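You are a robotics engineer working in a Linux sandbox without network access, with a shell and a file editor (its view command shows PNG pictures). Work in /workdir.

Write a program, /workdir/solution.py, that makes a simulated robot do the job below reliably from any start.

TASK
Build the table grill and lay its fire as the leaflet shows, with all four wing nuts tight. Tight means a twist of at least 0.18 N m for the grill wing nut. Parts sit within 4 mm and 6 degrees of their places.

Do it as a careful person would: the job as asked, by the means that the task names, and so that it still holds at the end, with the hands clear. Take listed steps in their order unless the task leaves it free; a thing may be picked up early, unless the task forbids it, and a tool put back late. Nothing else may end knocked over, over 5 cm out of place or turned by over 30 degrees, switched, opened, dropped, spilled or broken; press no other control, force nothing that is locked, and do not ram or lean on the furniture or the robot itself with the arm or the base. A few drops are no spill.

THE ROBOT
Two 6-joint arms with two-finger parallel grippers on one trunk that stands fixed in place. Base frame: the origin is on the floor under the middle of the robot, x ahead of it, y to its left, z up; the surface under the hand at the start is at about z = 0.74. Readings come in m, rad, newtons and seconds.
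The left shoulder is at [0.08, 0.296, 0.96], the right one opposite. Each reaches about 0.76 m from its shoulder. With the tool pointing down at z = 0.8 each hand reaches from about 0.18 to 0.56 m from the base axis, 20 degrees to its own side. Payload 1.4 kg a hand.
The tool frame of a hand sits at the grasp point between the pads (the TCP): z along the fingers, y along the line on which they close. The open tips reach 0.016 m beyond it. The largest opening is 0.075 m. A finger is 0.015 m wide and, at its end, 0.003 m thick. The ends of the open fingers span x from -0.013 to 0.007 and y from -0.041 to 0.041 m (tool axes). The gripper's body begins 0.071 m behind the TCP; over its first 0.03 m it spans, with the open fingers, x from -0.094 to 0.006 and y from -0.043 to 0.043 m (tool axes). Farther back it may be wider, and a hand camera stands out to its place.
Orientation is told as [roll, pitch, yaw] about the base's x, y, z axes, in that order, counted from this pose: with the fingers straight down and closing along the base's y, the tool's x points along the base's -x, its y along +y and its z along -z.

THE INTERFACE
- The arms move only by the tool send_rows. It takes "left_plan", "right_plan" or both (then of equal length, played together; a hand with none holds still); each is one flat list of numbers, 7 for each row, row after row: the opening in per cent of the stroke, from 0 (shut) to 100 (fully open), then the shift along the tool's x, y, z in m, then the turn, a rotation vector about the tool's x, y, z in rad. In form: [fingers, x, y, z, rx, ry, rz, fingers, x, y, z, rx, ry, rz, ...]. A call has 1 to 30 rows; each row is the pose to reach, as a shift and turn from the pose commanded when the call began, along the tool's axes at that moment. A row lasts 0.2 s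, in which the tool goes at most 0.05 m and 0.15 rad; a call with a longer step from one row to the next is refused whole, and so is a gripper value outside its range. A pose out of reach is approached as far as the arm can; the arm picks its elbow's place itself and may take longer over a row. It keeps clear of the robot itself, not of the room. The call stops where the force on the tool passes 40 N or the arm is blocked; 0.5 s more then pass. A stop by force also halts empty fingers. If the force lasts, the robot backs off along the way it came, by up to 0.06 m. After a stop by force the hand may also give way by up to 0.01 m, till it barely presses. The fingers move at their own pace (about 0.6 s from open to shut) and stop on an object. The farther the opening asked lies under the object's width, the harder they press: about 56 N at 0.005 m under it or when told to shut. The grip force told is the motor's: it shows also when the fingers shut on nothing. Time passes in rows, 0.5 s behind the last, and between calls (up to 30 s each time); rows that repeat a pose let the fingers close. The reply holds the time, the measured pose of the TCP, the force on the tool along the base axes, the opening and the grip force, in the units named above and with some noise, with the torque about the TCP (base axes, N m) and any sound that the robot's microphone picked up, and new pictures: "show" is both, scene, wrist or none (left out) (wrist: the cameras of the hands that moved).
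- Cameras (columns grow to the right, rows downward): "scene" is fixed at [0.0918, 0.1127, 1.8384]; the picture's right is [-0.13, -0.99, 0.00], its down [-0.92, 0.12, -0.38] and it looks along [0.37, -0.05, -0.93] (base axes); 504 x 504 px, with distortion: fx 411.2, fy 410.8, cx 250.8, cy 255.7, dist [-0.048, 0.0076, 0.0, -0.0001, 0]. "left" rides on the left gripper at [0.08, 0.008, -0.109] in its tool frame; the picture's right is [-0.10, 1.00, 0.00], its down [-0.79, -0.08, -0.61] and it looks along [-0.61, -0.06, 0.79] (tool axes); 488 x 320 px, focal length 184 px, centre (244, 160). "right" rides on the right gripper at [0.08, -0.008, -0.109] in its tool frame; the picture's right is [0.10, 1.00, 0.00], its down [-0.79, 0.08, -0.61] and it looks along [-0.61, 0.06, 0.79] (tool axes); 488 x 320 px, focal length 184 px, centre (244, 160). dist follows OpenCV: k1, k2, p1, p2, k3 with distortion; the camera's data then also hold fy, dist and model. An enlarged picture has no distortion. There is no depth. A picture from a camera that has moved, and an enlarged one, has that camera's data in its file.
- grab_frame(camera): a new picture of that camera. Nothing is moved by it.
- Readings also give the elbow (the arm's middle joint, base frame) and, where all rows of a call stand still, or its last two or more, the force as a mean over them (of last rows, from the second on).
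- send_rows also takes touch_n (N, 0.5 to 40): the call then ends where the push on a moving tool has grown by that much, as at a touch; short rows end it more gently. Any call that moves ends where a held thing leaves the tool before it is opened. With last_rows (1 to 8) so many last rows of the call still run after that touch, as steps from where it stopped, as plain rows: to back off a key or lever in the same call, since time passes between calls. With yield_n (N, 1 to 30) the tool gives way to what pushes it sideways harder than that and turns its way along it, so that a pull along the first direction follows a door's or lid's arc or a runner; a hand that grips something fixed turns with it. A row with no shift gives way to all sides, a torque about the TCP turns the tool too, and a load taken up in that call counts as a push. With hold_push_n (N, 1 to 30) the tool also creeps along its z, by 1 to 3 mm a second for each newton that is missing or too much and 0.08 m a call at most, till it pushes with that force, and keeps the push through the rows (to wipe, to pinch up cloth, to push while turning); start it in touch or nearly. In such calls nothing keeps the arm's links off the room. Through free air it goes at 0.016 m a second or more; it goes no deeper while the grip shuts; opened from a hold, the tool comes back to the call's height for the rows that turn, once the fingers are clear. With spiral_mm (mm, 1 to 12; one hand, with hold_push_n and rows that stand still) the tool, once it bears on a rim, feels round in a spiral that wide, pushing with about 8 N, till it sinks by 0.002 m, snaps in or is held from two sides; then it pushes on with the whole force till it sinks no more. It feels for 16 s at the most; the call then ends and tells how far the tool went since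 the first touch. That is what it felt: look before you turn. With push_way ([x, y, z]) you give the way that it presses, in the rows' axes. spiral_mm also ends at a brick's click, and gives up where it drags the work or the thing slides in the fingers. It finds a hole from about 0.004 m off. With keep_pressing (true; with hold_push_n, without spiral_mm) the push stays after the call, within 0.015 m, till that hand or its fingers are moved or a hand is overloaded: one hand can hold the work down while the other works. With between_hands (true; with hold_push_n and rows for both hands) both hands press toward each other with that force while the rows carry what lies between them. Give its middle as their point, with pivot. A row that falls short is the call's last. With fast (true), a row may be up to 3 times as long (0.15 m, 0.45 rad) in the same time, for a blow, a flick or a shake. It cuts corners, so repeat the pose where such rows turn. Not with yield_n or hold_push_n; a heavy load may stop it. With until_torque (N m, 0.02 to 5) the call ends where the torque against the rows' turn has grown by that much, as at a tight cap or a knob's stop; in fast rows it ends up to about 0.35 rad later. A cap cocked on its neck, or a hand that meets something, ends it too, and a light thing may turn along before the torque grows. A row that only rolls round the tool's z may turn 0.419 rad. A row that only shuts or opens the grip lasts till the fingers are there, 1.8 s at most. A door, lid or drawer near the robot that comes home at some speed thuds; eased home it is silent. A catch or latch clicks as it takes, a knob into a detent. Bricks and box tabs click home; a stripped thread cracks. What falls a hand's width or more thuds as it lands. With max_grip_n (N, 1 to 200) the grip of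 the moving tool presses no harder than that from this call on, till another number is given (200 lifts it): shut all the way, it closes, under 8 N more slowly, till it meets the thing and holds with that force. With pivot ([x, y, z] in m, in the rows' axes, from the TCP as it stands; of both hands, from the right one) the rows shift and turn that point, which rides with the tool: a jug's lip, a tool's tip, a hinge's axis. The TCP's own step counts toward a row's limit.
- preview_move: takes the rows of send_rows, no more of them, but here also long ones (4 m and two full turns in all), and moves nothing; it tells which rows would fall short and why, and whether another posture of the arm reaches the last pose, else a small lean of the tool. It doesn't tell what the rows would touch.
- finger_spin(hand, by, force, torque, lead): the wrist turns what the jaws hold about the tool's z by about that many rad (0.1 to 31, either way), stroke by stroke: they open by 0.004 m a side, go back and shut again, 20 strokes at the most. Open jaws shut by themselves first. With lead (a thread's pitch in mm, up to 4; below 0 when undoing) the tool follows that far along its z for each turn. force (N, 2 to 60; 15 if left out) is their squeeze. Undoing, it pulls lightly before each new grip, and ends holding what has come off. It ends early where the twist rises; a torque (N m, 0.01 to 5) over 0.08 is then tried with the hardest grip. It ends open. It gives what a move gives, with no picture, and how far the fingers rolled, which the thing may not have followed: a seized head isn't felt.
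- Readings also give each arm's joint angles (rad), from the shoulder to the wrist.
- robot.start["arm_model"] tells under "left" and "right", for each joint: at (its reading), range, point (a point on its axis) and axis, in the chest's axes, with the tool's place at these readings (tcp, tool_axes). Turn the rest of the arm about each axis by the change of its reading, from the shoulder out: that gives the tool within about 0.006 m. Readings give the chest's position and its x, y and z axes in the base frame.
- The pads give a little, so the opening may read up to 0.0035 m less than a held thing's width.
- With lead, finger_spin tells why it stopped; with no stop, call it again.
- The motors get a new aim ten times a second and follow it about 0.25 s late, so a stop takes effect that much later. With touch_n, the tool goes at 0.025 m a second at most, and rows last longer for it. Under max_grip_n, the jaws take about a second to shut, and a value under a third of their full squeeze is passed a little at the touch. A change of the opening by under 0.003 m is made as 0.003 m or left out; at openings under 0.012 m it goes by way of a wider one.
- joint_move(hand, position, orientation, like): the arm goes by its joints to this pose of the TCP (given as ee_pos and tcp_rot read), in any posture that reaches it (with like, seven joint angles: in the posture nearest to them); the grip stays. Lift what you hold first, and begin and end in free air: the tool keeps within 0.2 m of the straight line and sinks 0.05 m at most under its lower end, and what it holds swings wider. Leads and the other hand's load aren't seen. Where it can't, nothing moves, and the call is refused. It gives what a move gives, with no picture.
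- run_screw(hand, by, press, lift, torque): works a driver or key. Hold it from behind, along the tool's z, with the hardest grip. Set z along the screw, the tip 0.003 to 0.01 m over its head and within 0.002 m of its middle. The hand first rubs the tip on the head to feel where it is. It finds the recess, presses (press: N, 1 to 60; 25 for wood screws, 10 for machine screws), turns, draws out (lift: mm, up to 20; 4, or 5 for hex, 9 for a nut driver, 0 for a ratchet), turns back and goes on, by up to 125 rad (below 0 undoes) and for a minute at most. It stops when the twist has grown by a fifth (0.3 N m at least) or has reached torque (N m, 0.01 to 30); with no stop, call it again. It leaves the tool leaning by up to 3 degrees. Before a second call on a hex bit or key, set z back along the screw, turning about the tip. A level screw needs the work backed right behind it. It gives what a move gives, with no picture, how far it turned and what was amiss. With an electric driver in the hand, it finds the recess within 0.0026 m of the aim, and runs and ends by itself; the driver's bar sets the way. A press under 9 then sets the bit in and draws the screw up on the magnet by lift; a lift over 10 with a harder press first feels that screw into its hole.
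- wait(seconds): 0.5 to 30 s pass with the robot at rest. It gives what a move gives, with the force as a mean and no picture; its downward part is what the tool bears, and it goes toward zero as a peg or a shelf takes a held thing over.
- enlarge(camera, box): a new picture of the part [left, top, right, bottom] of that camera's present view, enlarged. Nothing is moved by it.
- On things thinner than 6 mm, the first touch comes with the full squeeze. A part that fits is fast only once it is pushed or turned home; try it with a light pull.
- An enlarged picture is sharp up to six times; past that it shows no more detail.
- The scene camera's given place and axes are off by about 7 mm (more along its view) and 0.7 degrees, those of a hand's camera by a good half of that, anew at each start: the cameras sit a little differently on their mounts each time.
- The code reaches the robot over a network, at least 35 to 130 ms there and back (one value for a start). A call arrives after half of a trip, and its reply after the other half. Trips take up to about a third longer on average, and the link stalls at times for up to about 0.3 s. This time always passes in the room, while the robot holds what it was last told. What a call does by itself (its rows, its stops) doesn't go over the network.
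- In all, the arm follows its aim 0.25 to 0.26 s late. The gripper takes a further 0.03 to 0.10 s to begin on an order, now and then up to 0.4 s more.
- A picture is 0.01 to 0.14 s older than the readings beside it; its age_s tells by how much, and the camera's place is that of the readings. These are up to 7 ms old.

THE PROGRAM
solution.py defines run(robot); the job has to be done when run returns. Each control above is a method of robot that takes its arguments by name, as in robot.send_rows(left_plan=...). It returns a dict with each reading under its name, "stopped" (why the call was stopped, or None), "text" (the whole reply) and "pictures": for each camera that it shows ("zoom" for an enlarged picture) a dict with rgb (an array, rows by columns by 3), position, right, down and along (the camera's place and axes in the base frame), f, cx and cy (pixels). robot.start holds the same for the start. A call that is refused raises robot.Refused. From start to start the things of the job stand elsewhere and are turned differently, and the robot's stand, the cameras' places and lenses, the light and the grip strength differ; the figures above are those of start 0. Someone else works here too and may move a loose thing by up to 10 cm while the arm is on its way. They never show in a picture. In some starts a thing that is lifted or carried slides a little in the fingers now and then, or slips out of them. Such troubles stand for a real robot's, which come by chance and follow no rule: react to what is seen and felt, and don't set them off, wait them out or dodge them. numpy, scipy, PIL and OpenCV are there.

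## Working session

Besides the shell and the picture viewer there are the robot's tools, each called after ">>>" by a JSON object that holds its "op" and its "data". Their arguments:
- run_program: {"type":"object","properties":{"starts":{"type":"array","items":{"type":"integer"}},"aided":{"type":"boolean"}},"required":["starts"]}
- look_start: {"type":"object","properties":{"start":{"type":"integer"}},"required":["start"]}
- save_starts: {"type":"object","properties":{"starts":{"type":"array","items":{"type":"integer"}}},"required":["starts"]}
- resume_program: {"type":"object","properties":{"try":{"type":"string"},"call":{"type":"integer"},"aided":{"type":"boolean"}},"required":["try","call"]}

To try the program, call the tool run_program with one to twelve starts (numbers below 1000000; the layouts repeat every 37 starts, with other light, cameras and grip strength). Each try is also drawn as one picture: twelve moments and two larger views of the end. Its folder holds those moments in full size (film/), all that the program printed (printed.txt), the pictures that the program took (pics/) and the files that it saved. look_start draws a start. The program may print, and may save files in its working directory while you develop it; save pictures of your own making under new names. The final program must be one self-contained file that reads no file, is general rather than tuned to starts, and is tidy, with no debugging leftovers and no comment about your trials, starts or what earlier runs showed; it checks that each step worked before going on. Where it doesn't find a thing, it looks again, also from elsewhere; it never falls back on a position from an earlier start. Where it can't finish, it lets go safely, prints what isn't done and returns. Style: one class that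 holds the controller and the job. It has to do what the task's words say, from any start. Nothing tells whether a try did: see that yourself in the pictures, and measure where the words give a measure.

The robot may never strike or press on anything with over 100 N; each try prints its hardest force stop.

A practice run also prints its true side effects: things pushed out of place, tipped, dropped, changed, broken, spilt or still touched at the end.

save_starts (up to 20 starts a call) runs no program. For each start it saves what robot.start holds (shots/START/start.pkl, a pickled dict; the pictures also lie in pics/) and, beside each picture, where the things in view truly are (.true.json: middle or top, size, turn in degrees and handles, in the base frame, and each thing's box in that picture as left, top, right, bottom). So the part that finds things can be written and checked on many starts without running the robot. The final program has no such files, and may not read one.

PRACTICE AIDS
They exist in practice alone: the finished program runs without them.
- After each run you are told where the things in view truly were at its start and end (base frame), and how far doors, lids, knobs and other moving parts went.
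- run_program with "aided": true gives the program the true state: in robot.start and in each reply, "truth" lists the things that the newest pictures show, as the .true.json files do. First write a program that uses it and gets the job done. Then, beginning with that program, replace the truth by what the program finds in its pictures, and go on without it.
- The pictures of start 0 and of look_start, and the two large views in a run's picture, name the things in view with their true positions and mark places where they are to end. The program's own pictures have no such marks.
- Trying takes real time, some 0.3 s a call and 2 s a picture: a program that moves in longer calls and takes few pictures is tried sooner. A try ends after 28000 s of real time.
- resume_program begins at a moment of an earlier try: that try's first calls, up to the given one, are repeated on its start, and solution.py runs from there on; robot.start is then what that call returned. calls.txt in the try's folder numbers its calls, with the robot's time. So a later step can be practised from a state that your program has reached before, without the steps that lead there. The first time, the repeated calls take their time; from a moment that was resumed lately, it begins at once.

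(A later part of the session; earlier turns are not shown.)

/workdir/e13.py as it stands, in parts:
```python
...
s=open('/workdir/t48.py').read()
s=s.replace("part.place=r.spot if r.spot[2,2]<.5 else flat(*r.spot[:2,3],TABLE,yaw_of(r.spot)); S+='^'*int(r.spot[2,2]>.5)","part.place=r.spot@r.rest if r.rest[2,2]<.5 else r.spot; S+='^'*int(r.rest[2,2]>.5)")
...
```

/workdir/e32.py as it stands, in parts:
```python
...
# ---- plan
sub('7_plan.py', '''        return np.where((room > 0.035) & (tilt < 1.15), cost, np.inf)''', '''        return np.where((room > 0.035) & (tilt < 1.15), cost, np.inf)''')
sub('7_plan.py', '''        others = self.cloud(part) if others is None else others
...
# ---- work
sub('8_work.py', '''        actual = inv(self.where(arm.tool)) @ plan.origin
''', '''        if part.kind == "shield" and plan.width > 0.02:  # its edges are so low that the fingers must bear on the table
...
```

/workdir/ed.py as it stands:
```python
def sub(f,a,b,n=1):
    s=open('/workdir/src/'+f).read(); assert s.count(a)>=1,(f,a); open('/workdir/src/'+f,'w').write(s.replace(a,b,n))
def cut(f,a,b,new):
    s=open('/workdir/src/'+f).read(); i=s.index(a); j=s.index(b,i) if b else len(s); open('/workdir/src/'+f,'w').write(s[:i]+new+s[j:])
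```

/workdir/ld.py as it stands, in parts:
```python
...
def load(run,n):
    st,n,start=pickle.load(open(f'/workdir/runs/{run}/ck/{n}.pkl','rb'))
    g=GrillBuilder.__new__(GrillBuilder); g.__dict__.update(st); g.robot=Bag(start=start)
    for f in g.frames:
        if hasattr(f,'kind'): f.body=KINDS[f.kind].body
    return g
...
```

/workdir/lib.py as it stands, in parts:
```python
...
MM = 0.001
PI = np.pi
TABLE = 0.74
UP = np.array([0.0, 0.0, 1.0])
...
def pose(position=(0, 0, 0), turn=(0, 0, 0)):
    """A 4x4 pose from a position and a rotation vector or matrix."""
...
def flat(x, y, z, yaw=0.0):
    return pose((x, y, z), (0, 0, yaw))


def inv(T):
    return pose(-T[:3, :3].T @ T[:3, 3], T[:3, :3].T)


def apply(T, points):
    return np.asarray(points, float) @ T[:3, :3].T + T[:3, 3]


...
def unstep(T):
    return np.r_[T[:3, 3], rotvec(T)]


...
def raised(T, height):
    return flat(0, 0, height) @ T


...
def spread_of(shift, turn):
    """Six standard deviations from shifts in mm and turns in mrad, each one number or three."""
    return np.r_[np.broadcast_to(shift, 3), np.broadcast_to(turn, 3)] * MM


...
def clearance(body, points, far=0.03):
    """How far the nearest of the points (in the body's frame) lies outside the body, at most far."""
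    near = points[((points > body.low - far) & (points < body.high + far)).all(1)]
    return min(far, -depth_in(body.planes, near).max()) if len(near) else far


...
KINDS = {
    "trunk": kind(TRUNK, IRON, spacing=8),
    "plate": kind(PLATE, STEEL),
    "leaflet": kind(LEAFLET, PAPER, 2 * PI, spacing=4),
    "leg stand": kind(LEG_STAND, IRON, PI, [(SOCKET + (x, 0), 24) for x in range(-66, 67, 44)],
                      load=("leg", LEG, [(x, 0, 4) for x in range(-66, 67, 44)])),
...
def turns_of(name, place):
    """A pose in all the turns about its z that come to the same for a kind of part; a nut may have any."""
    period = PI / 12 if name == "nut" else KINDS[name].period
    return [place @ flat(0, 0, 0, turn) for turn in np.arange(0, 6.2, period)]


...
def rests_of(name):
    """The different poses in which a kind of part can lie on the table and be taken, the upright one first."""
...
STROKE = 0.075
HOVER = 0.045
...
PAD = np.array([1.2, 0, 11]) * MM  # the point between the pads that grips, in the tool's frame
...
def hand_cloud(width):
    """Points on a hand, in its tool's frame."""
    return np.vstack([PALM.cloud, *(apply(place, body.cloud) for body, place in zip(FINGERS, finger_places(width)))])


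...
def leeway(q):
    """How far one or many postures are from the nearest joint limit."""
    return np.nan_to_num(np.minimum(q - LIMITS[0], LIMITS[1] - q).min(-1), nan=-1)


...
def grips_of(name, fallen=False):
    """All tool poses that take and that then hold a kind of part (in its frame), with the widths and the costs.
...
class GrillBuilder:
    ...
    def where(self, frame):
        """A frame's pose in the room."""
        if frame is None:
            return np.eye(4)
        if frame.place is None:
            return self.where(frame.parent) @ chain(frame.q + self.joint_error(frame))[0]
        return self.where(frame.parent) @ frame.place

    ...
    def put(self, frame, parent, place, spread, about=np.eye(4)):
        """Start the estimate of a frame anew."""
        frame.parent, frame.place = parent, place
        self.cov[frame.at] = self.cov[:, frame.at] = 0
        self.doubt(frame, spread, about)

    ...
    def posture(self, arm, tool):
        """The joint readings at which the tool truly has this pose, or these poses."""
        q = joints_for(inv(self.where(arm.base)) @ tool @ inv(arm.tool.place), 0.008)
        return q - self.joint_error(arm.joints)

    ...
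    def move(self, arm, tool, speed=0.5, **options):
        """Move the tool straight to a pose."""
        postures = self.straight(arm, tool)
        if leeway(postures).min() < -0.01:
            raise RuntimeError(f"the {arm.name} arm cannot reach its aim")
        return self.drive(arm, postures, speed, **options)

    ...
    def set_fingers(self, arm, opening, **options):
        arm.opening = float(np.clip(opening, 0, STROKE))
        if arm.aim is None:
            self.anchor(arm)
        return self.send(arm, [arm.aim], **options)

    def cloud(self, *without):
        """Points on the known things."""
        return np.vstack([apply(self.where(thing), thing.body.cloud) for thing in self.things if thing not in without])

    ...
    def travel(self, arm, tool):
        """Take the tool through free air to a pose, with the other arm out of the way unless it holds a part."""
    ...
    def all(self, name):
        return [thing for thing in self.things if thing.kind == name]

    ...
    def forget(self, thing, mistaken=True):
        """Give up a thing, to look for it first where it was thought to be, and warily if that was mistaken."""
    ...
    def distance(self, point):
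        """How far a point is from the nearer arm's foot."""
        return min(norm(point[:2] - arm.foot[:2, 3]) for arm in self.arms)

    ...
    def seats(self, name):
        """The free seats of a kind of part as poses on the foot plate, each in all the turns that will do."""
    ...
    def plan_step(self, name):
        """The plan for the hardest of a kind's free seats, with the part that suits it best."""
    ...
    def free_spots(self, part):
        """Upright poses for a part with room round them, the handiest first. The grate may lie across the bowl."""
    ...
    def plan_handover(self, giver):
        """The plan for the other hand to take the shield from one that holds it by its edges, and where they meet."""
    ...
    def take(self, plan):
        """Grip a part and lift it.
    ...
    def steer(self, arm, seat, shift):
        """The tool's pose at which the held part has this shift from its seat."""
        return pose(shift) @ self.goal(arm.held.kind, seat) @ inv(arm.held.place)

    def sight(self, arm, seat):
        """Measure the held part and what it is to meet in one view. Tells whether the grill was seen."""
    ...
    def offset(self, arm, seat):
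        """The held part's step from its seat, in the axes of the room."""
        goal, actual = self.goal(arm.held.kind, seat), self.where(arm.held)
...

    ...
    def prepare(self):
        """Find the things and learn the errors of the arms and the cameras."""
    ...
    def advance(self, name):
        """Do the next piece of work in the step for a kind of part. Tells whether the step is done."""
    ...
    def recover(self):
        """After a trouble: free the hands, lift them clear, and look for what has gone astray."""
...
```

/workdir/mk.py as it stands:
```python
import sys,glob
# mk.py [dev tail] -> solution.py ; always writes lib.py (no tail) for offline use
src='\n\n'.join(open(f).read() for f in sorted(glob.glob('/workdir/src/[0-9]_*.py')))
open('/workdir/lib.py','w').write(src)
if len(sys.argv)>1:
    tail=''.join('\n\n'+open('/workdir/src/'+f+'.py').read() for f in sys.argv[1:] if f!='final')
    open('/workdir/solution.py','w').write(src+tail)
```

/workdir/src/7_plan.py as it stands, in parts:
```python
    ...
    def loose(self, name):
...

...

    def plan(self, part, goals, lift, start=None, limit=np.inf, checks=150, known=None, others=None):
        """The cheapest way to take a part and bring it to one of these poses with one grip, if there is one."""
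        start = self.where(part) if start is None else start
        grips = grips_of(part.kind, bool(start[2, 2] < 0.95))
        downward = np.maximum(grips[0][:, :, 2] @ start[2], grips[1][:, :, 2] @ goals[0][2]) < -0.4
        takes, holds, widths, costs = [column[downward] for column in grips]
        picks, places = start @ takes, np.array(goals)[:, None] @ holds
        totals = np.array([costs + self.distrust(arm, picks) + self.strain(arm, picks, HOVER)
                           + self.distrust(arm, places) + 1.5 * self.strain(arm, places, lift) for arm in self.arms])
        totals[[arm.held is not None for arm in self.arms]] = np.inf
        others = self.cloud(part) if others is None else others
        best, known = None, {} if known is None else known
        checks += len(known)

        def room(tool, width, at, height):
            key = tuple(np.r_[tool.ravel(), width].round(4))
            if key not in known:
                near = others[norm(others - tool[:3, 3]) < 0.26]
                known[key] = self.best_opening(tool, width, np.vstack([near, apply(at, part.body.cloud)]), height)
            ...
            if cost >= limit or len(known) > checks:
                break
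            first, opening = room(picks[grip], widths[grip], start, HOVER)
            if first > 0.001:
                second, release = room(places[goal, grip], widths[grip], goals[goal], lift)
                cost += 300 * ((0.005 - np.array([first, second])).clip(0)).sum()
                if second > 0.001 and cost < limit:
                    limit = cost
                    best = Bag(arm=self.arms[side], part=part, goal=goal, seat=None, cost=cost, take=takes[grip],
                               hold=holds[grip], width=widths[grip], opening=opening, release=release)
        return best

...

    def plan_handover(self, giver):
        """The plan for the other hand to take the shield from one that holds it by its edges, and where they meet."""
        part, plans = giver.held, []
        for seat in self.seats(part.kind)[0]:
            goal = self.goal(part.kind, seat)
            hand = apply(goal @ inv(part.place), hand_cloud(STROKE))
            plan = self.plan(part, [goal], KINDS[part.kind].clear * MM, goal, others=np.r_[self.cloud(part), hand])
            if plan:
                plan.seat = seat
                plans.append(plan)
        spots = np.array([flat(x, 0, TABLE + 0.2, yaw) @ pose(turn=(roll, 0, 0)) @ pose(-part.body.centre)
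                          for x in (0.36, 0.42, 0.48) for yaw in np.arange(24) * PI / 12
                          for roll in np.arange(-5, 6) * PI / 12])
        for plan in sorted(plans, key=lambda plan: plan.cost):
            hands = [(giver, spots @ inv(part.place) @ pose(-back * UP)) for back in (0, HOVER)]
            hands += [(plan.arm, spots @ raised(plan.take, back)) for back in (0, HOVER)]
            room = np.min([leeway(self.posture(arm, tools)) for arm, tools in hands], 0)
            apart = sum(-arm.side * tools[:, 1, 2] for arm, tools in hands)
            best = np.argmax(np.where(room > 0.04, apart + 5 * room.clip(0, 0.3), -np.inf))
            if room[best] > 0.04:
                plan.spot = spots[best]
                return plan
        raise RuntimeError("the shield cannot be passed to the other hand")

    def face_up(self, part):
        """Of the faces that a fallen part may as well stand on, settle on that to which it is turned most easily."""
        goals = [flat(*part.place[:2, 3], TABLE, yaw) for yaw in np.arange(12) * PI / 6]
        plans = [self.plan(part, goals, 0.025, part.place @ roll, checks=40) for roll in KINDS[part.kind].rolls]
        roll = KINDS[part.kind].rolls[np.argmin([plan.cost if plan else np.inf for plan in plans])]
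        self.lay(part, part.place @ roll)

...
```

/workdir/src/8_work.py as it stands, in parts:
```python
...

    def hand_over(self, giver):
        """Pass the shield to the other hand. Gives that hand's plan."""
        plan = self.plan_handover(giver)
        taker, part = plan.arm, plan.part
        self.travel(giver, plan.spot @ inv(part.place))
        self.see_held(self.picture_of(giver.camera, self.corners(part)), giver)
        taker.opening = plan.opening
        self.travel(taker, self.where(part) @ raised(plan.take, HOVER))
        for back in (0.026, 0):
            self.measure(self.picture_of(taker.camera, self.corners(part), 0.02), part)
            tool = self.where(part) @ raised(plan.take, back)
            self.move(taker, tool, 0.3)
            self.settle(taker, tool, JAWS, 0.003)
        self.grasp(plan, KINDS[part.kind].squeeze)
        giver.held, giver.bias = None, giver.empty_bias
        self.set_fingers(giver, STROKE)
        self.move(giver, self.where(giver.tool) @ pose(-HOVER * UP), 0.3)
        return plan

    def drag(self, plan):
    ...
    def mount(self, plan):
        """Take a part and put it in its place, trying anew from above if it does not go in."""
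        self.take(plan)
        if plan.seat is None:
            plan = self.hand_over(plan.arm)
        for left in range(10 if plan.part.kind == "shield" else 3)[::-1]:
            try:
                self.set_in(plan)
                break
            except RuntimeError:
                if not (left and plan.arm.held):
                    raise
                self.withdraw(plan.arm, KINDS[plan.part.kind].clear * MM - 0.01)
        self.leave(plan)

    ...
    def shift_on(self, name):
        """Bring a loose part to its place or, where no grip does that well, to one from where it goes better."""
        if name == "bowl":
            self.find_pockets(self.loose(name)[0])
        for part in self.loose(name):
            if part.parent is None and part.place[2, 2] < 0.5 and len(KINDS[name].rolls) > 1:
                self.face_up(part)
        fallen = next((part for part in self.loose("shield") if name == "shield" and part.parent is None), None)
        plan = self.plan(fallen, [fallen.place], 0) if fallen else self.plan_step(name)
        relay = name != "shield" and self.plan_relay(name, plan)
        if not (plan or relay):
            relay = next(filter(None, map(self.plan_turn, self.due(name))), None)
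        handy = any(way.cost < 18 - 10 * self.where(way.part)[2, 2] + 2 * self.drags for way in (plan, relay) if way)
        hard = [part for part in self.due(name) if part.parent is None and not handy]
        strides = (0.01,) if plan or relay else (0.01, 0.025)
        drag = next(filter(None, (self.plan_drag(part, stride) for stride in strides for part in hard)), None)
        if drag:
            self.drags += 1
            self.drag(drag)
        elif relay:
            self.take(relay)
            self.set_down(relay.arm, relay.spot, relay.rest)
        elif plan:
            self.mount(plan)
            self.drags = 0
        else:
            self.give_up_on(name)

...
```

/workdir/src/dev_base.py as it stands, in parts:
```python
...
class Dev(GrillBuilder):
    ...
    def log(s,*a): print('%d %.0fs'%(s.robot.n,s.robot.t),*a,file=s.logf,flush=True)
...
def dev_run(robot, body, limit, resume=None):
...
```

```bash
cd /workdir && cat > src/dev_x15.py <<'EOF'
class Done(Exception): pass
def body(d):
    d.prepare()
    seat=d.seats('bowl')[0][0]@flat(0,0,-.026)@pose(np.array(KINDS['shield'].seats[0])*MM)
    d.seats=lambda name:[turns_of('shield',seat)]
    d.guides=lambda name,seat:[]
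    def set_in(plan):
        d.travel(plan.arm,d.steer(plan.arm,plan.seat,UP*.04)); d.sight(plan.arm,plan.seat)
        d.log('RESULT over seat',d.offset(plan.arm,plan.seat)*1000,'held',unstep(pose(-PAD)@plan.part.place@plan.hold@pose(PAD))*1000); raise Done()
    d.set_in=set_in
    plan=d.plan_step('shield'); arm,part=plan.arm,plan.part
    try:
        d.take(plan); d.log('TAKEN')
        k=int(abs(d.robot.start['pictures']['scene']['position'][0])*1e4)%3
        if k:
            for spot in islice(d.free_spots(part),200):
                tools=[raised(s@inv(part.place),.04) for s in turns_of('shield',spot)]
                tools=[t for t in tools if leeway(d.posture(arm,t))>.05]
                if tools: d.travel(arm,tools[0]); break
        d.forget(part); d.set_fingers(arm,.06); d.log('DROPPED',k)
    except RuntimeError as e: d.log('TROUBLE take',e)
    troubled=True
    for _ in range(12):
        try:
            if troubled: d.recover()
            troubled=False
            d.advance('shield')
        except RuntimeError: troubled=True
        except Done: break
def run(robot): dev_run(robot,body,2400)
EOF
cat > t72.py <<'EOF'
from ld import *
import time,os,re
for run in sorted(r for r in os.listdir('runs') if r.startswith(('060','061'))):
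    L=[l for l in open(f'runs/{run}/log.txt') if 'DONE rack' in l]
    if not L: continue
    g=load(run,int(L[0].split()[0])); sh=g.all('shield')[0]; out=[]
    G=grips_of('shield',True); t=time.time()
    for arm in g.arms:
        for i in (0,6,12,19,32,45):
            arm.held=sh; sh.parent=arm.tool; sh.place=inv(G[1][i])
            try: p=g.plan_handover(arm); out.append('%.1f'%p.cost)
            except RuntimeError: out.append('--')
        arm.held=None; out.append('|')
    print(run,*out,'%.0fs'%(time.time()-t),flush=True)
EOF
timeout 550 python3 t72.py
```

```text
060_start25 7.2 8.3 7.5 7.2 7.2 8.3 | -- 1.8 2.0 1.1 1.1 1.8 | 2s
060_start26 3.1 5.1 3.2 3.2 3.2 5.0 | -- 0.8 0.8 2.1 2.1 0.8 | 2s
060_start27 3.2 5.0 3.2 3.2 3.2 5.0 | -- 3.5 3.7 -- -- 3.5 | 2s
060_start28 4.0 5.4 -- 4.0 4.0 5.4 | -- 3.4 3.4 4.8 4.8 3.4 | 2s
060_start29 5.0 6.5 5.4 5.0 5.0 6.5 | 2.7 3.1 2.1 1.1 1.1 3.1 | 2s
060_start30 4.9 6.0 5.8 5.6 5.6 6.0 | -- 2.6 2.7 -- -- 2.6 | 3s
060_start31 0.9 1.1 -- 2.7 2.7 1.1 | 2.7 3.1 2.8 1.8 1.8 3.1 | 2s
060_start32 2.7 -- -- 2.7 2.7 -- | 5.2 5.9 6.1 6.1 6.1 5.9 | 2s
060_start33 6.4 7.7 6.7 6.4 6.4 7.7 | -- 0.7 0.7 1.3 1.3 0.7 | 2s
060_start34 2.9 -- -- 2.9 2.9 -- | 2.9 3.2 3.1 4.4 4.4 3.2 | 3s
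060_start35 13.5 14.7 13.5 13.5 13.5 14.7 | -- 0.9 0.9 1.9 1.9 0.9 | 2s
060_start36 17.2 18.6 17.2 17.2 17.2 18.6 | -- 1.2 1.2 3.0 3.0 1.2 | 2s
061_start38 6.0 6.0 6.0 6.0 6.0 6.0 | -- 0.8 0.8 1.0 1.0 0.8 | 2s
061_start42 1.9 2.0 2.8 3.1 3.1 2.0 | 2.7 2.7 1.3 1.1 1.1 2.7 | 2s
061_start45 10.0 11.3 10.0 10.0 10.0 11.3 | 4.5 4.5 4.9 6.6 6.6 4.5 | 2s
061_start54 18.3 18.7 18.3 18.3 18.3 18.7 | -- 3.6 3.8 -- -- 3.6 | 2s
061_start56 9.8 11.2 9.8 9.8 9.8 11.2 | -- 0.6 0.6 0.6 0.6 0.6 | 1s
061_start57 2.4 3.2 -- 2.4 2.4 3.2 | 3.2 3.2 3.2 5.1 5.1 3.2 | 3s
061_start58 9.3 9.6 9.3 9.3 9.3 9.6 | -- 0.6 0.6 0.6 0.6 0.6 | 2s
061_start59 9.3 10.0 9.3 9.3 9.3 10.0 | -- 0.8 0.8 -- -- 0.8 | 2s
061_start61 4.4 5.1 4.4 4.4 4.4 5.0 | -- 0.8 0.6 0.6 0.6 0.8 | 2s
```

```bash
cd /workdir && cat > e34.py <<'EOF'
from ed import *
sub('7_plan.py','''checks=150, known=None, others=None):''','''checks=150, known=None, others=None, busy=None):''')
sub('7_plan.py','''        totals[[arm.held is not None for arm in self.arms]] = np.inf
''','''        totals[[arm is busy for arm in self.arms]] = np.inf
''')
cut('7_plan.py','''    def plan_handover(self, giver):''','''    def face_up(self, part):''','''    def plan_handover(self, first):
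        """The plan for the other hand to take the shield from the grip of a first plan, and where the hands meet."""
        part, plans = first.part, []
        spots = np.array([flat(x, 0, TABLE + 0.2, yaw) @ pose(turn=(roll, 0, 0)) @ pose(-part.body.centre)
                          for x in (0.36, 0.42, 0.48) for yaw in np.arange(24) * PI / 12
                          for roll in np.arange(-5, 6) * PI / 12])
        for seat in self.seats(part.kind)[0]:
            goal = self.goal(part.kind, seat)
            others = np.r_[self.cloud(part), apply(goal @ first.hold, hand_cloud(STROKE))]
            plan = self.plan(part, [goal], KINDS[part.kind].clear * MM, goal, others=others, busy=first.arm)
            if plan:
                hands = [(first.arm, spots @ first.hold @ pose(-back * UP)) for back in (0, HOVER)]
                hands += [(plan.arm, spots @ raised(plan.take, back)) for back in (0, HOVER)]
                room = np.min([leeway(self.posture(arm, tools)) for arm, tools in hands], 0)
                apart = sum(-arm.side * tools[:, 1, 2] for arm, tools in hands)
                best = np.argmax(np.where(room > 0.08, apart + 5 * room.clip(0, 0.3), -np.inf))
                plan.seat, plan.spot = seat, spots[best]
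                plans += [plan] * bool(room[best] > 0.08 and apart[best] > 1)
        return min(plans, key=lambda plan: plan.cost, default=None)

    def plan_pickup(self, part):
        """The plan to take the fallen shield by its edges, and then to pass it to the other hand."""
        plans, tried = [], list(self.tried)
        for busy in self.arms * 6:
            plan = self.plan(part, [part.place], 0, busy=busy)
            if plan:
                self.tried.append((plan.arm, part.place @ plan.take))
                plan.then = self.plan_handover(plan)
                plans += [plan] * bool(plan.then)
        self.tried = tried
        return min(plans, key=lambda plan: plan.cost + plan.then.cost, default=None)

''')
sub('7_plan.py','''goal=goal, seat=None, cost=cost''','''goal=goal, then=None, cost=cost''')
sub('8_work.py','''    def hand_over(self, giver):
        """Pass the shield to the other hand. Gives that hand's plan."""
        plan = self.plan_handover(giver)
        taker, part = plan.arm, plan.part
''','''    def hand_over(self, giver, plan):
        """Pass the shield from one hand to that of a plan."""
        taker, part = plan.arm, plan.part
''')
sub('8_work.py','''        self.move(giver, self.where(giver.tool) @ pose(-HOVER * UP), 0.3)
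        return plan
''','''        self.move(giver, self.where(giver.tool) @ pose(-HOVER * UP), 0.3)
''')
sub('8_work.py','''        if plan.seat is None:
            plan = self.hand_over(plan.arm)
''','''        if plan.then:
            self.hand_over(plan.arm, plan.then)
            plan = plan.then
''')
sub('8_work.py','''        fallen = next((part for part in self.loose("shield") if name == "shield" and part.parent is None), None)
        plan = self.plan(fallen, [fallen.place], 0) if fallen else self.plan_step(name)
''','''        fallen = name == "shield" and self.loose(name)[0].parent is None
        plan = self.plan_pickup(self.loose(name)[0]) if fallen else self.plan_step(name)
''')
EOF
python3 e34.py; grep -n "\.seat is\|plan.seat\b" src/7_plan.py | head -20; cat > t72.py <<'EOF'
from ld import *
import time,os,re
rng=np.random.default_rng(0)
for run in sorted(r for r in os.listdir('runs') if r.startswith(('060','061'))):
    L=[l for l in open(f'runs/{run}/log.txt') if 'DONE rack' in l]
    if not L: continue
    g=load(run,int(L[0].split()[0])); sh=g.all('shield')[0]; out=[]; t=time.time()
    for k in range(30):
        pl=flat(rng.uniform(.25,.6),rng.uniform(-.3,.3),TABLE,rng.uniform(0,7))@rests_of('shield')[0]
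        if clearance(sh.body,apply(inv(pl),g.cloud(sh)))<.01 or len(out)>5: continue
        g.put(sh,None,pl,spread_of(1,10)); p=g.plan_pickup(sh)
        out.append('%.2f:'%g.distance(apply(pl,sh.body.centre))+('%s%.0f+%.0f'%(p.arm.name[0],p.cost,p.then.cost) if p else '-' if not g.plan(sh,[pl],0) else 'XX'))
    print(run,*out,'%.0fs'%(time.time()-t),flush=True)
EOF
timeout 550 python3 t72.py
```

```text
4:        return [part for part in self.all(name) if part.seat is None]
15:        taken = [part.seat for part in self.all(name) if part.seat is not None]
205:                plan.seat, plan.spot = seat, spots[best]
060_start25 0.44:r2+2 0.49:r2+1 0.45:r2+1 0.52:r11+2 0.32:r2+1 0.49:r2+1 9s
060_start26 0.51:l3+4 0.49:l2+5 0.24:l2+5 0.26:l2+5 0.53:r3+1 0.36:l2+5 12s
060_start27 0.33:l2+3 0.38:r3+4 0.39:r2+4 0.32:l2+3 0.37:l2+5 0.45:r7+10 19s
060_start28 0.39:r5+5 0.36:r3+3 0.33:r4+3 0.29:r2+3 0.27:l2+4 0.36:l5+5 21s
060_start29 0.28:r2+3 0.41:r2+3 0.35:r2+3 0.45:r2+1 0.45:r2+1 0.35:r2+3 10s
060_start30 0.42:r2+3 0.35:r2+3 0.25:r3+3 0.50:l2+6 0.35:r2+3 0.53:- 18s
060_start31 0.29:l2+3 0.51:r3+2 0.24:r2+2 0.27:l2+1 0.36:l2+3 0.31:l3+2 12s
060_start32 0.29:l8+3 0.29:r2+6 0.46:r2+6 0.49:l8+9 0.26:r10+7 0.53:r4+4 14s
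060_start33 0.34:r4+1 0.50:XX 0.20:- 0.49:r2+1 0.40:r6+0 0.52:r3+1 10s
060_start34 0.30:r4+3 0.34:l2+3 0.28:r2+3 0.52:r4+3 0.40:r2+3 0.35:r2+3 14s
060_start35 0.40:r2+2 0.54:r9+1 0.44:r2+2 0.40:r2+2 0.35:r2+2 0.27:r2+1 12s
060_start36 0.46:r2+3 0.33:r5+0 0.32:r2+1 0.32:r2+1 0.45:r2+3 0.52:r2+1 16s
061_start38 0.41:r5+1 0.55:- 0.28:r2+1 0.39:r2+1 0.49:r2+1 0.41:r2+1 8s
061_start42 0.20:- 0.41:l2+2 0.38:r2+1 0.39:l2+2 0.38:r2+1 0.31:r2+3 11s
061_start45 0.47:r2+7 0.31:r2+4 0.46:r5+4 0.40:r5+6 0.46:r2+4 0.39:r2+4 15s
061_start54 0.38:r2+4 0.44:r2+4 0.29:r2+4 0.25:r2+4 0.53:r3+4 0.28:l3+19 16s
061_start56 0.49:r2+1 0.31:r3+1 0.30:r2+1 0.27:r2+1 0.48:r2+1 0.35:r4+1 12s
061_start57 0.30:l2+2 0.38:l2+3 0.33:l2+2 0.52:l3+2 0.40:l2+2 0.46:l2+3 14s
061_start58 0.23:r2+1 0.36:r2+1 0.25:r2+1 0.31:r2+1 0.26:r5+0 0.27:r5+0 11s
061_start59 0.39:r2+1 0.51:r3+1 0.32:r2+1 0.32:r8+2 0.45:r4+1 0.40:r2+1 16s
061_start61 0.52:r5+0 0.30:r2+1 0.22:l2+5 0.36:r2+1 0.33:r5+1 0.31:r3+1 11s
```

```bash
cd /workdir && python3 mk.py dev_base dev_show dev_x15 && python3 -c "import solution"
```

```text
(no output)
```

>>> {"op": "run_program", "data": {"starts": [43,45,54,38,17,25,29,31,33,58]}}

```text
start 43: the program ran to its end; ended at 101 s after 71 calls; force stops 0; side effects: none; picture: runs/062_start43/film.png
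truly, at the start (base frame, m): grill foot plate middle [0.509, 0.073, 0.752], turned -89.0 degrees; ash pan middle [0.483, 0.395, 0.748], turned -172.0 degrees; grill leg middle [0.635, 0.231, 0.789], turned -90.0 degrees; grill leg middle [0.635, 0.187, 0.789], turned -90.0 degrees; grill leg middle [0.635, 0.143, 0.789], turned -90.0 degrees; grill leg middle [0.635, 0.099, 0.789], turned -90.0 degrees; fire bowl middle [0.714, 0.438, 0.762], turned 20.0 degrees; grill handle middle [0.413, 0.226, 0.747], turned -89.0 degrees; grill handle middle [0.374, 0.04, 0.747], turned 0.0 degrees; charcoal grate middle [0.596, -0.209, 0.747], turned 86.0 degrees; charcoal log middle [0.361, -0.347, 0.754], turned -94.0 degrees; charcoal log middle [0.669, -0.333, 0.754], turned 112.0 degrees; charcoal log middle [0.339, -0.252, 0.754], turned -31.0 degrees; wood-wool firelighter middle [0.521, -0.364, 0.755], turned -179.0 degrees; wood-wool firelighter middle [0.327, -0.016, 0.755], turned 34.0 degrees; cooking rack middle [0.458, -0.202, 0.759], turned -97.0 degrees
truly, at the end (base frame, m): grill foot plate middle [0.509, 0.073, 0.752], turned -89.0 degrees; ash pan middle [0.483, 0.395, 0.748], turned -172.0 degrees; grill leg middle [0.635, 0.231, 0.789], turned -90.0 degrees; grill leg middle [0.635, 0.187, 0.789], turned -90.0 degrees; grill leg middle [0.635, 0.143, 0.789], turned -90.0 degrees; grill leg middle [0.635, 0.099, 0.789], turned -90.0 degrees; fire bowl middle [0.714, 0.438, 0.762], turned 20.0 degrees; grill handle middle [0.413, 0.226, 0.747], turned -89.0 degrees; grill handle middle [0.374, 0.04, 0.747], turned 0.0 degrees; charcoal grate middle [0.596, -0.209, 0.747], turned 86.0 degrees; charcoal log middle [0.669, -0.333, 0.754], turned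 112.0 degrees; charcoal log middle [0.339, -0.252, 0.754], turned -31.0 degrees; wood-wool firelighter middle [0.521, -0.364, 0.755], turned -179.0 degrees; wood-wool firelighter middle [0.327, -0.016, 0.755], turned 34.0 degrees; cooking rack middle [0.458, -0.202, 0.759], turned -97.0 degrees; wind shield middle [0.634, -0.005, 0.783], turned -90.0 degrees
) for -: 'NoneType' and 'float'

start 45: the program ran to its end; ended at 100 s after 70 calls; force stops 0; side effects: none; picture: runs/062_start45/film.png
truly, at the start (base frame, m): grill foot plate middle [0.491, 0.065, 0.752], turned -98.0 degrees; ash pan middle [0.378, 0.516, 0.748], turned -111.0 degrees; grill leg middle [0.635, 0.181, 0.789], turned -90.0 degrees; grill leg middle [0.635, 0.137, 0.789], turned -90.0 degrees; grill leg middle [0.635, 0.093, 0.789], turned -90.0 degrees; grill leg middle [0.635, 0.049, 0.789], turned -90.0 degrees; fire bowl middle [0.547, 0.343, 0.762], turned -94.0 degrees; grill handle middle [0.326, -0.107, 0.747], turned 9.0 degrees; grill handle middle [0.464, -0.118, 0.747], turned 94.0 degrees; charcoal grate middle [0.657, -0.25, 0.747], turned -117.0 degrees; charcoal log middle [0.335, -0.415, 0.754], turned 76.0 degrees; charcoal log middle [0.578, -0.393, 0.754], turned -43.0 degrees; charcoal log middle [0.411, -0.411, 0.754], turned -172.0 degrees; wood-wool firelighter middle [0.321, -0.31, 0.755], turned 145.0 degrees; wood-wool firelighter middle [0.496, -0.368, 0.755], turned 125.0 degrees; cooking rack middle [0.418, -0.252, 0.759], turned 92.0 degrees
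truly, at the end (base frame, m): grill foot plate middle [0.491, 0.065, 0.752], turned -98.0 degrees; ash pan middle [0.378, 0.516, 0.748], turned -111.0 degrees; grill leg middle [0.635, 0.181, 0.789], turned -90.0 degrees; grill leg middle [0.635, 0.137, 0.789], turned -90.0 degrees; grill leg middle [0.635, 0.093, 0.789], turned -90.0 degrees; grill leg middle [0.635, 0.049, 0.789], turned -90.0 degrees; fire bowl middle [0.547, 0.343, 0.762], turned -94.0 degrees; grill handle middle [0.326, -0.107, 0.747], turned 9.0 degrees; grill handle middle [0.464, -0.118, 0.747], turned 94.0 degrees; charcoal grate middle [0.657, -0.25, 0.747], turned -117.0 degrees; charcoal log middle [0.335, -0.415, 0.754], turned 76.0 degrees; charcoal log middle [0.578, -0.393, 0.754], turned -43.0 degrees; charcoal log middle [0.411, -0.411, 0.754], turned -172.0 degrees; wood-wool firelighter middle [0.321, -0.31, 0.755], turned 145.0 degrees; wood-wool firelighter middle [0.496, -0.368, 0.755], turned 125.0 degrees; cooking rack middle [0.418, -0.252, 0.759], turned 92.0 degrees
) for -: 'NoneType' and 'float'

start 54: the program ran to its end; ended at 108 s after 87 calls; force stops 0; side effects: none; picture: runs/062_start54/film.png
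truly, at the start (base frame, m): grill foot plate middle [0.493, 0.18, 0.752], turned -96.0 degrees; ash pan middle [0.465, 0.609, 0.748], turned -82.0 degrees; grill leg middle [0.635, 0.331, 0.789], turned -90.0 degrees; grill leg middle [0.635, 0.287, 0.789], turned -90.0 degrees; grill leg middle [0.635, 0.243, 0.789], turned -90.0 degrees; grill leg middle [0.635, 0.199, 0.789], turned -90.0 degrees; fire bowl middle [0.753, 0.56, 0.762], turned 51.0 degrees; grill handle middle [0.418, 0.359, 0.747], turned -112.0 degrees; grill handle middle [0.347, 0.166, 0.747], turned -24.0 degrees; charcoal grate middle [0.79, -0.172, 0.747], turned -80.0 degrees; charcoal log middle [0.5, -0.353, 0.754], turned 32.0 degrees; charcoal log middle [0.42, -0.199, 0.754], turned -26.0 degrees; charcoal log middle [0.521, -0.207, 0.754], turned -174.0 degrees; wood-wool firelighter middle [0.498, -0.275, 0.755], turned 8.0 degrees; wood-wool firelighter middle [0.35, 0.067, 0.755], turned 180.0 degrees; cooking rack middle [0.527, -0.057, 0.759], turned 73.0 degrees
truly, at the end (base frame, m): grill foot plate middle [0.493, 0.18, 0.752], turned -96.0 degrees; ash pan middle [0.465, 0.609, 0.748], turned -82.0 degrees; grill leg middle [0.635, 0.331, 0.789], turned -90.0 degrees; grill leg middle [0.635, 0.287, 0.789], turned -90.0 degrees; grill leg middle [0.635, 0.243, 0.789], turned -90.0 degrees; grill leg middle [0.635, 0.199, 0.789], turned -90.0 degrees; fire bowl middle [0.753, 0.56, 0.762], turned 51.0 degrees; grill handle middle [0.418, 0.359, 0.747], turned -112.0 degrees; grill handle middle [0.347, 0.166, 0.747], turned -24.0 degrees; charcoal grate middle [0.79, -0.172, 0.747], turned -80.0 degrees; charcoal log middle [0.5, -0.353, 0.754], turned 32.0 degrees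; charcoal log middle [0.42, -0.199, 0.754], turned -26.0 degrees; charcoal log middle [0.521, -0.207, 0.754], turned -174.0 degrees; wood-wool firelighter middle [0.498, -0.275, 0.755], turned 8.0 degrees; wood-wool firelighter middle [0.35, 0.067, 0.755], turned 180.0 degrees; cooking rack middle [0.527, -0.057, 0.759], turned 73.0 degrees
) for -: 'NoneType' and 'float'

start 38: the program ran to its end; ended at 213 s after 171 calls; force stops 0; side effects: none; picture: runs/062_start38/film.png
truly, at the start (base frame, m): grill foot plate middle [0.4, 0.121, 0.752], turned -93.0 degrees; ash pan middle [0.297, 0.546, 0.748], turned -108.0 degrees; grill leg middle [0.535, 0.281, 0.789], turned -90.0 degrees; grill leg middle [0.535, 0.237, 0.789], turned -90.0 degrees; grill leg middle [0.535, 0.193, 0.789], turned -90.0 degrees; grill leg middle [0.535, 0.149, 0.789], turned -90.0 degrees; fire bowl middle [0.529, 0.493, 0.762], turned 64.0 degrees; grill handle middle [0.273, 0.197, 0.747], turned -15.0 degrees; grill handle middle [0.237, 0.009, 0.747], turned -13.0 degrees; charcoal grate middle [0.524, -0.173, 0.747], turned 168.0 degrees; charcoal log middle [0.21, -0.299, 0.754], turned 27.0 degrees; charcoal log middle [0.293, -0.278, 0.754], turned 97.0 degrees; charcoal log middle [0.61, -0.303, 0.754], turned -61.0 degrees; wood-wool firelighter middle [0.267, -0.126, 0.755], turned -56.0 degrees; wood-wool firelighter middle [0.291, -0.003, 0.755], turned -77.0 degrees; cooking rack middle [0.356, -0.12, 0.759], turned -98.0 degrees
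truly, at the end (base frame, m): grill foot plate middle [0.4, 0.121, 0.752], turned -93.0 degrees; ash pan middle [0.297, 0.546, 0.748], turned -108.0 degrees; grill leg middle [0.535, 0.281, 0.789], turned -90.0 degrees; grill leg middle [0.535, 0.237, 0.789], turned -90.0 degrees; grill leg middle [0.535, 0.193, 0.789], turned -90.0 degrees; grill leg middle [0.535, 0.149, 0.789], turned -90.0 degrees; fire bowl middle [0.529, 0.493, 0.762], turned 64.0 degrees; grill handle middle [0.273, 0.197, 0.747], turned -15.0 degrees; grill handle middle [0.237, 0.009, 0.747], turned -13.0 degrees; charcoal grate middle [0.524, -0.173, 0.747], turned 168.0 degrees; charcoal log middle [0.21, -0.299, 0.754], turned 27.0 degrees; charcoal log middle [0.293, -0.278, 0.754], turned 97.0 degrees; charcoal log middle [0.61, -0.303, 0.754], turned -61.0 degrees; wood-wool firelighter middle [0.267, -0.126, 0.755], turned -56.0 degrees; wood-wool firelighter middle [0.291, -0.003, 0.755], turned -77.0 degrees; cooking rack middle [0.356, -0.12, 0.759], turned -98.0 degrees
) for -: 'NoneType' and 'float'

start 17: the program ran to its end; ended at 142 s after 126 calls; force stops 0; side effects: none; picture: runs/062_start17/film.png
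truly, at the start (base frame, m): grill foot plate middle [0.493, 0.18, 0.752], turned -96.0 degrees; ash pan middle [0.465, 0.609, 0.748], turned -82.0 degrees; grill leg middle [0.635, 0.331, 0.789], turned -90.0 degrees; grill leg middle [0.635, 0.287, 0.789], turned -90.0 degrees; grill leg middle [0.635, 0.243, 0.789], turned -90.0 degrees; grill leg middle [0.635, 0.199, 0.789], turned -90.0 degrees; fire bowl middle [0.753, 0.56, 0.762], turned 51.0 degrees; grill handle middle [0.418, 0.359, 0.747], turned -112.0 degrees; grill handle middle [0.347, 0.166, 0.747], turned -24.0 degrees; charcoal grate middle [0.79, -0.172, 0.747], turned -80.0 degrees; charcoal log middle [0.5, -0.353, 0.754], turned 32.0 degrees; charcoal log middle [0.42, -0.199, 0.754], turned -26.0 degrees; charcoal log middle [0.521, -0.207, 0.754], turned -174.0 degrees; wood-wool firelighter middle [0.498, -0.275, 0.755], turned 8.0 degrees; wood-wool firelighter middle [0.35, 0.067, 0.755], turned 180.0 degrees; cooking rack middle [0.527, -0.057, 0.759], turned 73.0 degrees
truly, at the end (base frame, m): grill foot plate middle [0.493, 0.18, 0.752], turned -96.0 degrees; ash pan middle [0.465, 0.609, 0.748], turned -82.0 degrees; grill leg middle [0.635, 0.331, 0.789], turned -90.0 degrees; grill leg middle [0.635, 0.287, 0.789], turned -90.0 degrees; grill leg middle [0.635, 0.243, 0.789], turned -90.0 degrees; grill leg middle [0.635, 0.199, 0.789], turned -90.0 degrees; fire bowl middle [0.753, 0.56, 0.762], turned 51.0 degrees; grill handle middle [0.418, 0.359, 0.747], turned -112.0 degrees; grill handle middle [0.347, 0.166, 0.747], turned -24.0 degrees; charcoal grate middle [0.79, -0.172, 0.747], turned -80.0 degrees; charcoal log middle [0.5, -0.353, 0.754], turned 32.0 degrees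; charcoal log middle [0.42, -0.199, 0.754], turned -26.0 degrees; charcoal log middle [0.521, -0.207, 0.754], turned -174.0 degrees; wood-wool firelighter middle [0.498, -0.275, 0.755], turned 8.0 degrees; wood-wool firelighter middle [0.35, 0.067, 0.755], turned 180.0 degrees; cooking rack middle [0.527, -0.057, 0.759], turned 73.0 degrees
) for -: 'NoneType' and 'float'

start 25: the program ran to its end; ended at 134 s after 133 calls; force stops 0; side effects: none; picture: runs/062_start25/film.png
truly, at the start (base frame, m): grill foot plate middle [0.404, 0.117, 0.752], turned -84.0 degrees; ash pan middle [0.328, 0.431, 0.748], turned -111.0 degrees; grill leg middle [0.535, 0.281, 0.789], turned -90.0 degrees; grill leg middle [0.535, 0.237, 0.789], turned -90.0 degrees; grill leg middle [0.535, 0.193, 0.789], turned -90.0 degrees; grill leg middle [0.535, 0.149, 0.789], turned -90.0 degrees; fire bowl middle [0.533, 0.473, 0.762], turned -79.0 degrees; grill handle middle [0.243, 0.22, 0.747], turned 3.0 degrees; grill handle middle [0.23, 0.028, 0.747], turned 177.0 degrees; charcoal grate middle [0.531, -0.184, 0.747], turned 143.0 degrees; charcoal log middle [0.27, -0.266, 0.754], turned -45.0 degrees; charcoal log middle [0.208, -0.095, 0.754], turned 97.0 degrees; charcoal log middle [0.714, -0.24, 0.754], turned -62.0 degrees; wood-wool firelighter middle [0.411, -0.102, 0.755], turned 156.0 degrees; wood-wool firelighter middle [0.412, -0.233, 0.755], turned 67.0 degrees; cooking rack middle [0.323, -0.12, 0.759], turned -81.0 degrees
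truly, at the end (base frame, m): grill foot plate middle [0.404, 0.117, 0.752], turned -84.0 degrees; ash pan middle [0.328, 0.431, 0.748], turned -111.0 degrees; grill leg middle [0.535, 0.281, 0.789], turned -90.0 degrees; grill leg middle [0.535, 0.237, 0.789], turned -90.0 degrees; grill leg middle [0.535, 0.193, 0.789], turned -90.0 degrees; grill leg middle [0.535, 0.149, 0.789], turned -90.0 degrees; fire bowl middle [0.533, 0.473, 0.762], turned -79.0 degrees; grill handle middle [0.243, 0.22, 0.747], turned 3.0 degrees; grill handle middle [0.23, 0.028, 0.747], turned 177.0 degrees; charcoal grate middle [0.531, -0.184, 0.747], turned 143.0 degrees; charcoal log middle [0.27, -0.266, 0.754], turned -45.0 degrees; charcoal log middle [0.208, -0.095, 0.754], turned 97.0 degrees; charcoal log middle [0.714, -0.24, 0.754], turned -62.0 degrees; wood-wool firelighter middle [0.411, -0.102, 0.755], turned 156.0 degrees; wood-wool firelighter middle [0.412, -0.233, 0.755], turned 67.0 degrees; cooking rack middle [0.323, -0.12, 0.759], turned -81.0 degrees
) for -: 'NoneType' and 'float'

start 29: the program ran to its end; ended at 89 s after 77 calls; force stops 0; side effects: none; picture: runs/062_start29/film.png
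truly, at the start (base frame, m): grill foot plate middle [0.418, 0.099, 0.752], turned -73.0 degrees; ash pan middle [0.353, 0.404, 0.748], turned -46.0 degrees; grill leg middle [0.585, 0.231, 0.789], turned -90.0 degrees; grill leg middle [0.585, 0.187, 0.789], turned -90.0 degrees; grill leg middle [0.585, 0.143, 0.789], turned -90.0 degrees; grill leg middle [0.585, 0.099, 0.789], turned -90.0 degrees; fire bowl middle [0.599, 0.389, 0.762], turned 82.0 degrees; grill handle middle [0.27, 0.157, 0.747], turned 176.0 degrees; grill handle middle [0.574, -0.191, 0.747], turned -152.0 degrees; charcoal grate middle [0.562, -0.415, 0.747], turned 62.0 degrees; charcoal log middle [0.28, -0.309, 0.754], turned 70.0 degrees; charcoal log middle [0.313, -0.198, 0.754], turned -168.0 degrees; charcoal log middle [0.368, -0.315, 0.754], turned 132.0 degrees; wood-wool firelighter middle [0.272, -0.053, 0.755], turned -96.0 degrees; wood-wool firelighter middle [0.312, -0.12, 0.755], turned 167.0 degrees; cooking rack middle [0.413, -0.182, 0.759], turned -96.0 degrees
truly, at the end (base frame, m): grill foot plate middle [0.418, 0.099, 0.752], turned -73.0 degrees; ash pan middle [0.353, 0.404, 0.748], turned -46.0 degrees; grill leg middle [0.585, 0.231, 0.789], turned -90.0 degrees; grill leg middle [0.585, 0.187, 0.789], turned -90.0 degrees; grill leg middle [0.585, 0.143, 0.789], turned -90.0 degrees; grill leg middle [0.585, 0.099, 0.789], turned -90.0 degrees; fire bowl middle [0.599, 0.389, 0.762], turned 82.0 degrees; grill handle middle [0.27, 0.157, 0.747], turned 176.0 degrees; grill handle middle [0.574, -0.191, 0.747], turned -152.0 degrees; charcoal grate middle [0.562, -0.415, 0.747], turned 62.0 degrees; charcoal log middle [0.28, -0.309, 0.754], turned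 70.0 degrees; charcoal log middle [0.313, -0.198, 0.754], turned -168.0 degrees; charcoal log middle [0.368, -0.315, 0.754], turned 132.0 degrees; wood-wool firelighter middle [0.272, -0.053, 0.755], turned -96.0 degrees; wood-wool firelighter middle [0.312, -0.12, 0.755], turned 167.0 degrees; cooking rack middle [0.413, -0.182, 0.759], turned -96.0 degrees
) for -: 'NoneType' and 'float'

start 31: the program ran to its end; ended at 139 s after 129 calls; force stops 0; side effects: none; picture: runs/062_start31/film.png
truly, at the start (base frame, m): grill foot plate middle [0.328, -0.022, 0.752], turned -89.0 degrees; ash pan middle [0.271, 0.453, 0.748], turned 163.0 degrees; grill leg middle [0.485, 0.131, 0.789], turned -90.0 degrees; grill leg middle [0.485, 0.087, 0.789], turned -90.0 degrees; grill leg middle [0.485, 0.043, 0.789], turned -90.0 degrees; grill leg middle [0.485, -0.001, 0.789], turned -90.0 degrees; fire bowl middle [0.483, 0.296, 0.762], turned -83.0 degrees; grill handle middle [0.187, 0.067, 0.747], turned -175.0 degrees; grill handle middle [0.195, -0.087, 0.747], turned -153.0 degrees; charcoal grate middle [0.448, -0.305, 0.747], turned -82.0 degrees; charcoal log middle [0.333, -0.436, 0.754], turned 23.0 degrees; charcoal log middle [0.556, -0.29, 0.754], turned -3.0 degrees; charcoal log middle [0.21, -0.459, 0.754], turned -179.0 degrees; wood-wool firelighter middle [0.189, -0.266, 0.755], turned -77.0 degrees; wood-wool firelighter middle [0.411, -0.523, 0.755], turned -141.0 degrees; cooking rack middle [0.319, -0.3, 0.759], turned -95.0 degrees
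truly, at the end (base frame, m): grill foot plate middle [0.328, -0.022, 0.752], turned -89.0 degrees; ash pan middle [0.271, 0.453, 0.748], turned 163.0 degrees; grill leg middle [0.485, 0.131, 0.789], turned -90.0 degrees; grill leg middle [0.485, 0.087, 0.789], turned -90.0 degrees; grill leg middle [0.485, 0.043, 0.789], turned -90.0 degrees; grill leg middle [0.485, -0.001, 0.789], turned -90.0 degrees; fire bowl middle [0.483, 0.296, 0.762], turned -83.0 degrees; grill handle middle [0.187, 0.067, 0.747], turned -175.0 degrees; grill handle middle [0.195, -0.087, 0.747], turned -153.0 degrees; charcoal grate middle [0.448, -0.305, 0.747], turned -82.0 degrees; charcoal log middle [0.333, -0.436, 0.754], turned 23.0 degrees; charcoal log middle [0.556, -0.29, 0.754], turned -3.0 degrees; charcoal log middle [0.21, -0.459, 0.754], turned -179.0 degrees; wood-wool firelighter middle [0.189, -0.266, 0.755], turned -77.0 degrees; wood-wool firelighter middle [0.411, -0.523, 0.755], turned -141.0 degrees; cooking rack middle [0.319, -0.3, 0.759], turned -95.0 degrees
) for -: 'NoneType' and 'float'

start 33: the program ran to its end; ended at 97 s after 75 calls; force stops 0; side effects: none; picture: runs/062_start33/film.png
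truly, at the start (base frame, m): grill foot plate middle [0.412, 0.115, 0.752], turned -91.0 degrees; ash pan middle [0.351, 0.394, 0.748], turned -4.0 degrees; grill leg middle [0.535, 0.281, 0.789], turned -90.0 degrees; grill leg middle [0.535, 0.237, 0.789], turned -90.0 degrees; grill leg middle [0.535, 0.193, 0.789], turned -90.0 degrees; grill leg middle [0.535, 0.149, 0.789], turned -90.0 degrees; fire bowl middle [0.605, 0.544, 0.762], turned -5.0 degrees; grill handle middle [0.252, 0.271, 0.747], turned -133.0 degrees; grill handle middle [0.224, 0.122, 0.747], turned -9.0 degrees; charcoal grate middle [0.554, -0.157, 0.747], turned -18.0 degrees; charcoal log middle [0.35, -0.368, 0.754], turned 71.0 degrees; charcoal log middle [0.282, -0.19, 0.754], turned 103.0 degrees; charcoal log middle [0.388, -0.261, 0.754], turned -101.0 degrees; wood-wool firelighter middle [0.246, -0.051, 0.755], turned 46.0 degrees; wood-wool firelighter middle [0.283, -0.29, 0.755], turned -146.0 degrees; cooking rack middle [0.376, -0.107, 0.759], turned -90.0 degrees
truly, at the end (base frame, m): grill foot plate middle [0.412, 0.115, 0.752], turned -91.0 degrees; ash pan middle [0.351, 0.394, 0.748], turned -4.0 degrees; grill leg middle [0.535, 0.281, 0.789], turned -90.0 degrees; grill leg middle [0.535, 0.237, 0.789], turned -90.0 degrees; grill leg middle [0.535, 0.193, 0.789], turned -90.0 degrees; grill leg middle [0.535, 0.149, 0.789], turned -90.0 degrees; fire bowl middle [0.605, 0.544, 0.762], turned -5.0 degrees; grill handle middle [0.252, 0.271, 0.747], turned -133.0 degrees; grill handle middle [0.224, 0.122, 0.747], turned -9.0 degrees; charcoal grate middle [0.554, -0.157, 0.747], turned -18.0 degrees; charcoal log middle [0.35, -0.368, 0.754], turned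 71.0 degrees; charcoal log middle [0.282, -0.19, 0.754], turned 103.0 degrees; charcoal log middle [0.388, -0.261, 0.754], turned -101.0 degrees; wood-wool firelighter middle [0.246, -0.051, 0.755], turned 46.0 degrees; wood-wool firelighter middle [0.283, -0.29, 0.755], turned -146.0 degrees; cooking rack middle [0.376, -0.107, 0.759], turned -90.0 degrees
) for -: 'NoneType' and 'float'

start 58: the program ran to its end; ended at 156 s after 145 calls; force stops 0; side effects: none; picture: runs/062_start58/film.png
truly, at the start (base frame, m): grill foot plate middle [0.427, 0.122, 0.752], turned -90.0 degrees; ash pan middle [0.364, 0.507, 0.748], turned -111.0 degrees; grill leg middle [0.585, 0.281, 0.789], turned -90.0 degrees; grill leg middle [0.585, 0.237, 0.789], turned -90.0 degrees; grill leg middle [0.585, 0.193, 0.789], turned -90.0 degrees; grill leg middle [0.585, 0.149, 0.789], turned -90.0 degrees; fire bowl middle [0.571, 0.539, 0.762], turned 177.0 degrees; grill handle middle [0.501, 0.342, 0.747], turned -174.0 degrees; grill handle middle [0.313, -0.12, 0.747], turned 168.0 degrees; charcoal grate middle [0.651, -0.165, 0.747], turned -17.0 degrees; charcoal log middle [0.337, -0.382, 0.754], turned 124.0 degrees; charcoal log middle [0.438, -0.321, 0.754], turned -129.0 degrees; charcoal log middle [0.584, -0.28, 0.754], turned 172.0 degrees; wood-wool firelighter middle [0.291, -0.006, 0.755], turned 99.0 degrees; wood-wool firelighter middle [0.344, -0.298, 0.755], turned -115.0 degrees; cooking rack middle [0.427, -0.162, 0.759], turned -90.0 degrees
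truly, at the end (base frame, m): grill foot plate middle [0.427, 0.122, 0.752], turned -90.0 degrees; ash pan middle [0.364, 0.507, 0.748], turned -111.0 degrees; grill leg middle [0.585, 0.281, 0.789], turned -90.0 degrees; grill leg middle [0.585, 0.237, 0.789], turned -90.0 degrees; grill leg middle [0.585, 0.193, 0.789], turned -90.0 degrees; grill leg middle [0.585, 0.149, 0.789], turned -90.0 degrees; fire bowl middle [0.571, 0.539, 0.762], turned 177.0 degrees; grill handle middle [0.501, 0.342, 0.747], turned -174.0 degrees; grill handle middle [0.313, -0.12, 0.747], turned 168.0 degrees; charcoal grate middle [0.651, -0.165, 0.747], turned -17.0 degrees; charcoal log middle [0.337, -0.382, 0.754], turned 124.0 degrees; charcoal log middle [0.438, -0.321, 0.754], turned -129.0 degrees; charcoal log middle [0.584, -0.28, 0.754], turned 172.0 degrees; wood-wool firelighter middle [0.291, -0.006, 0.755], turned 99.0 degrees; wood-wool firelighter middle [0.344, -0.298, 0.755], turned -115.0 degrees; cooking rack middle [0.427, -0.162, 0.759], turned -90.0 degrees
) for -: 'NoneType' and 'float'
```

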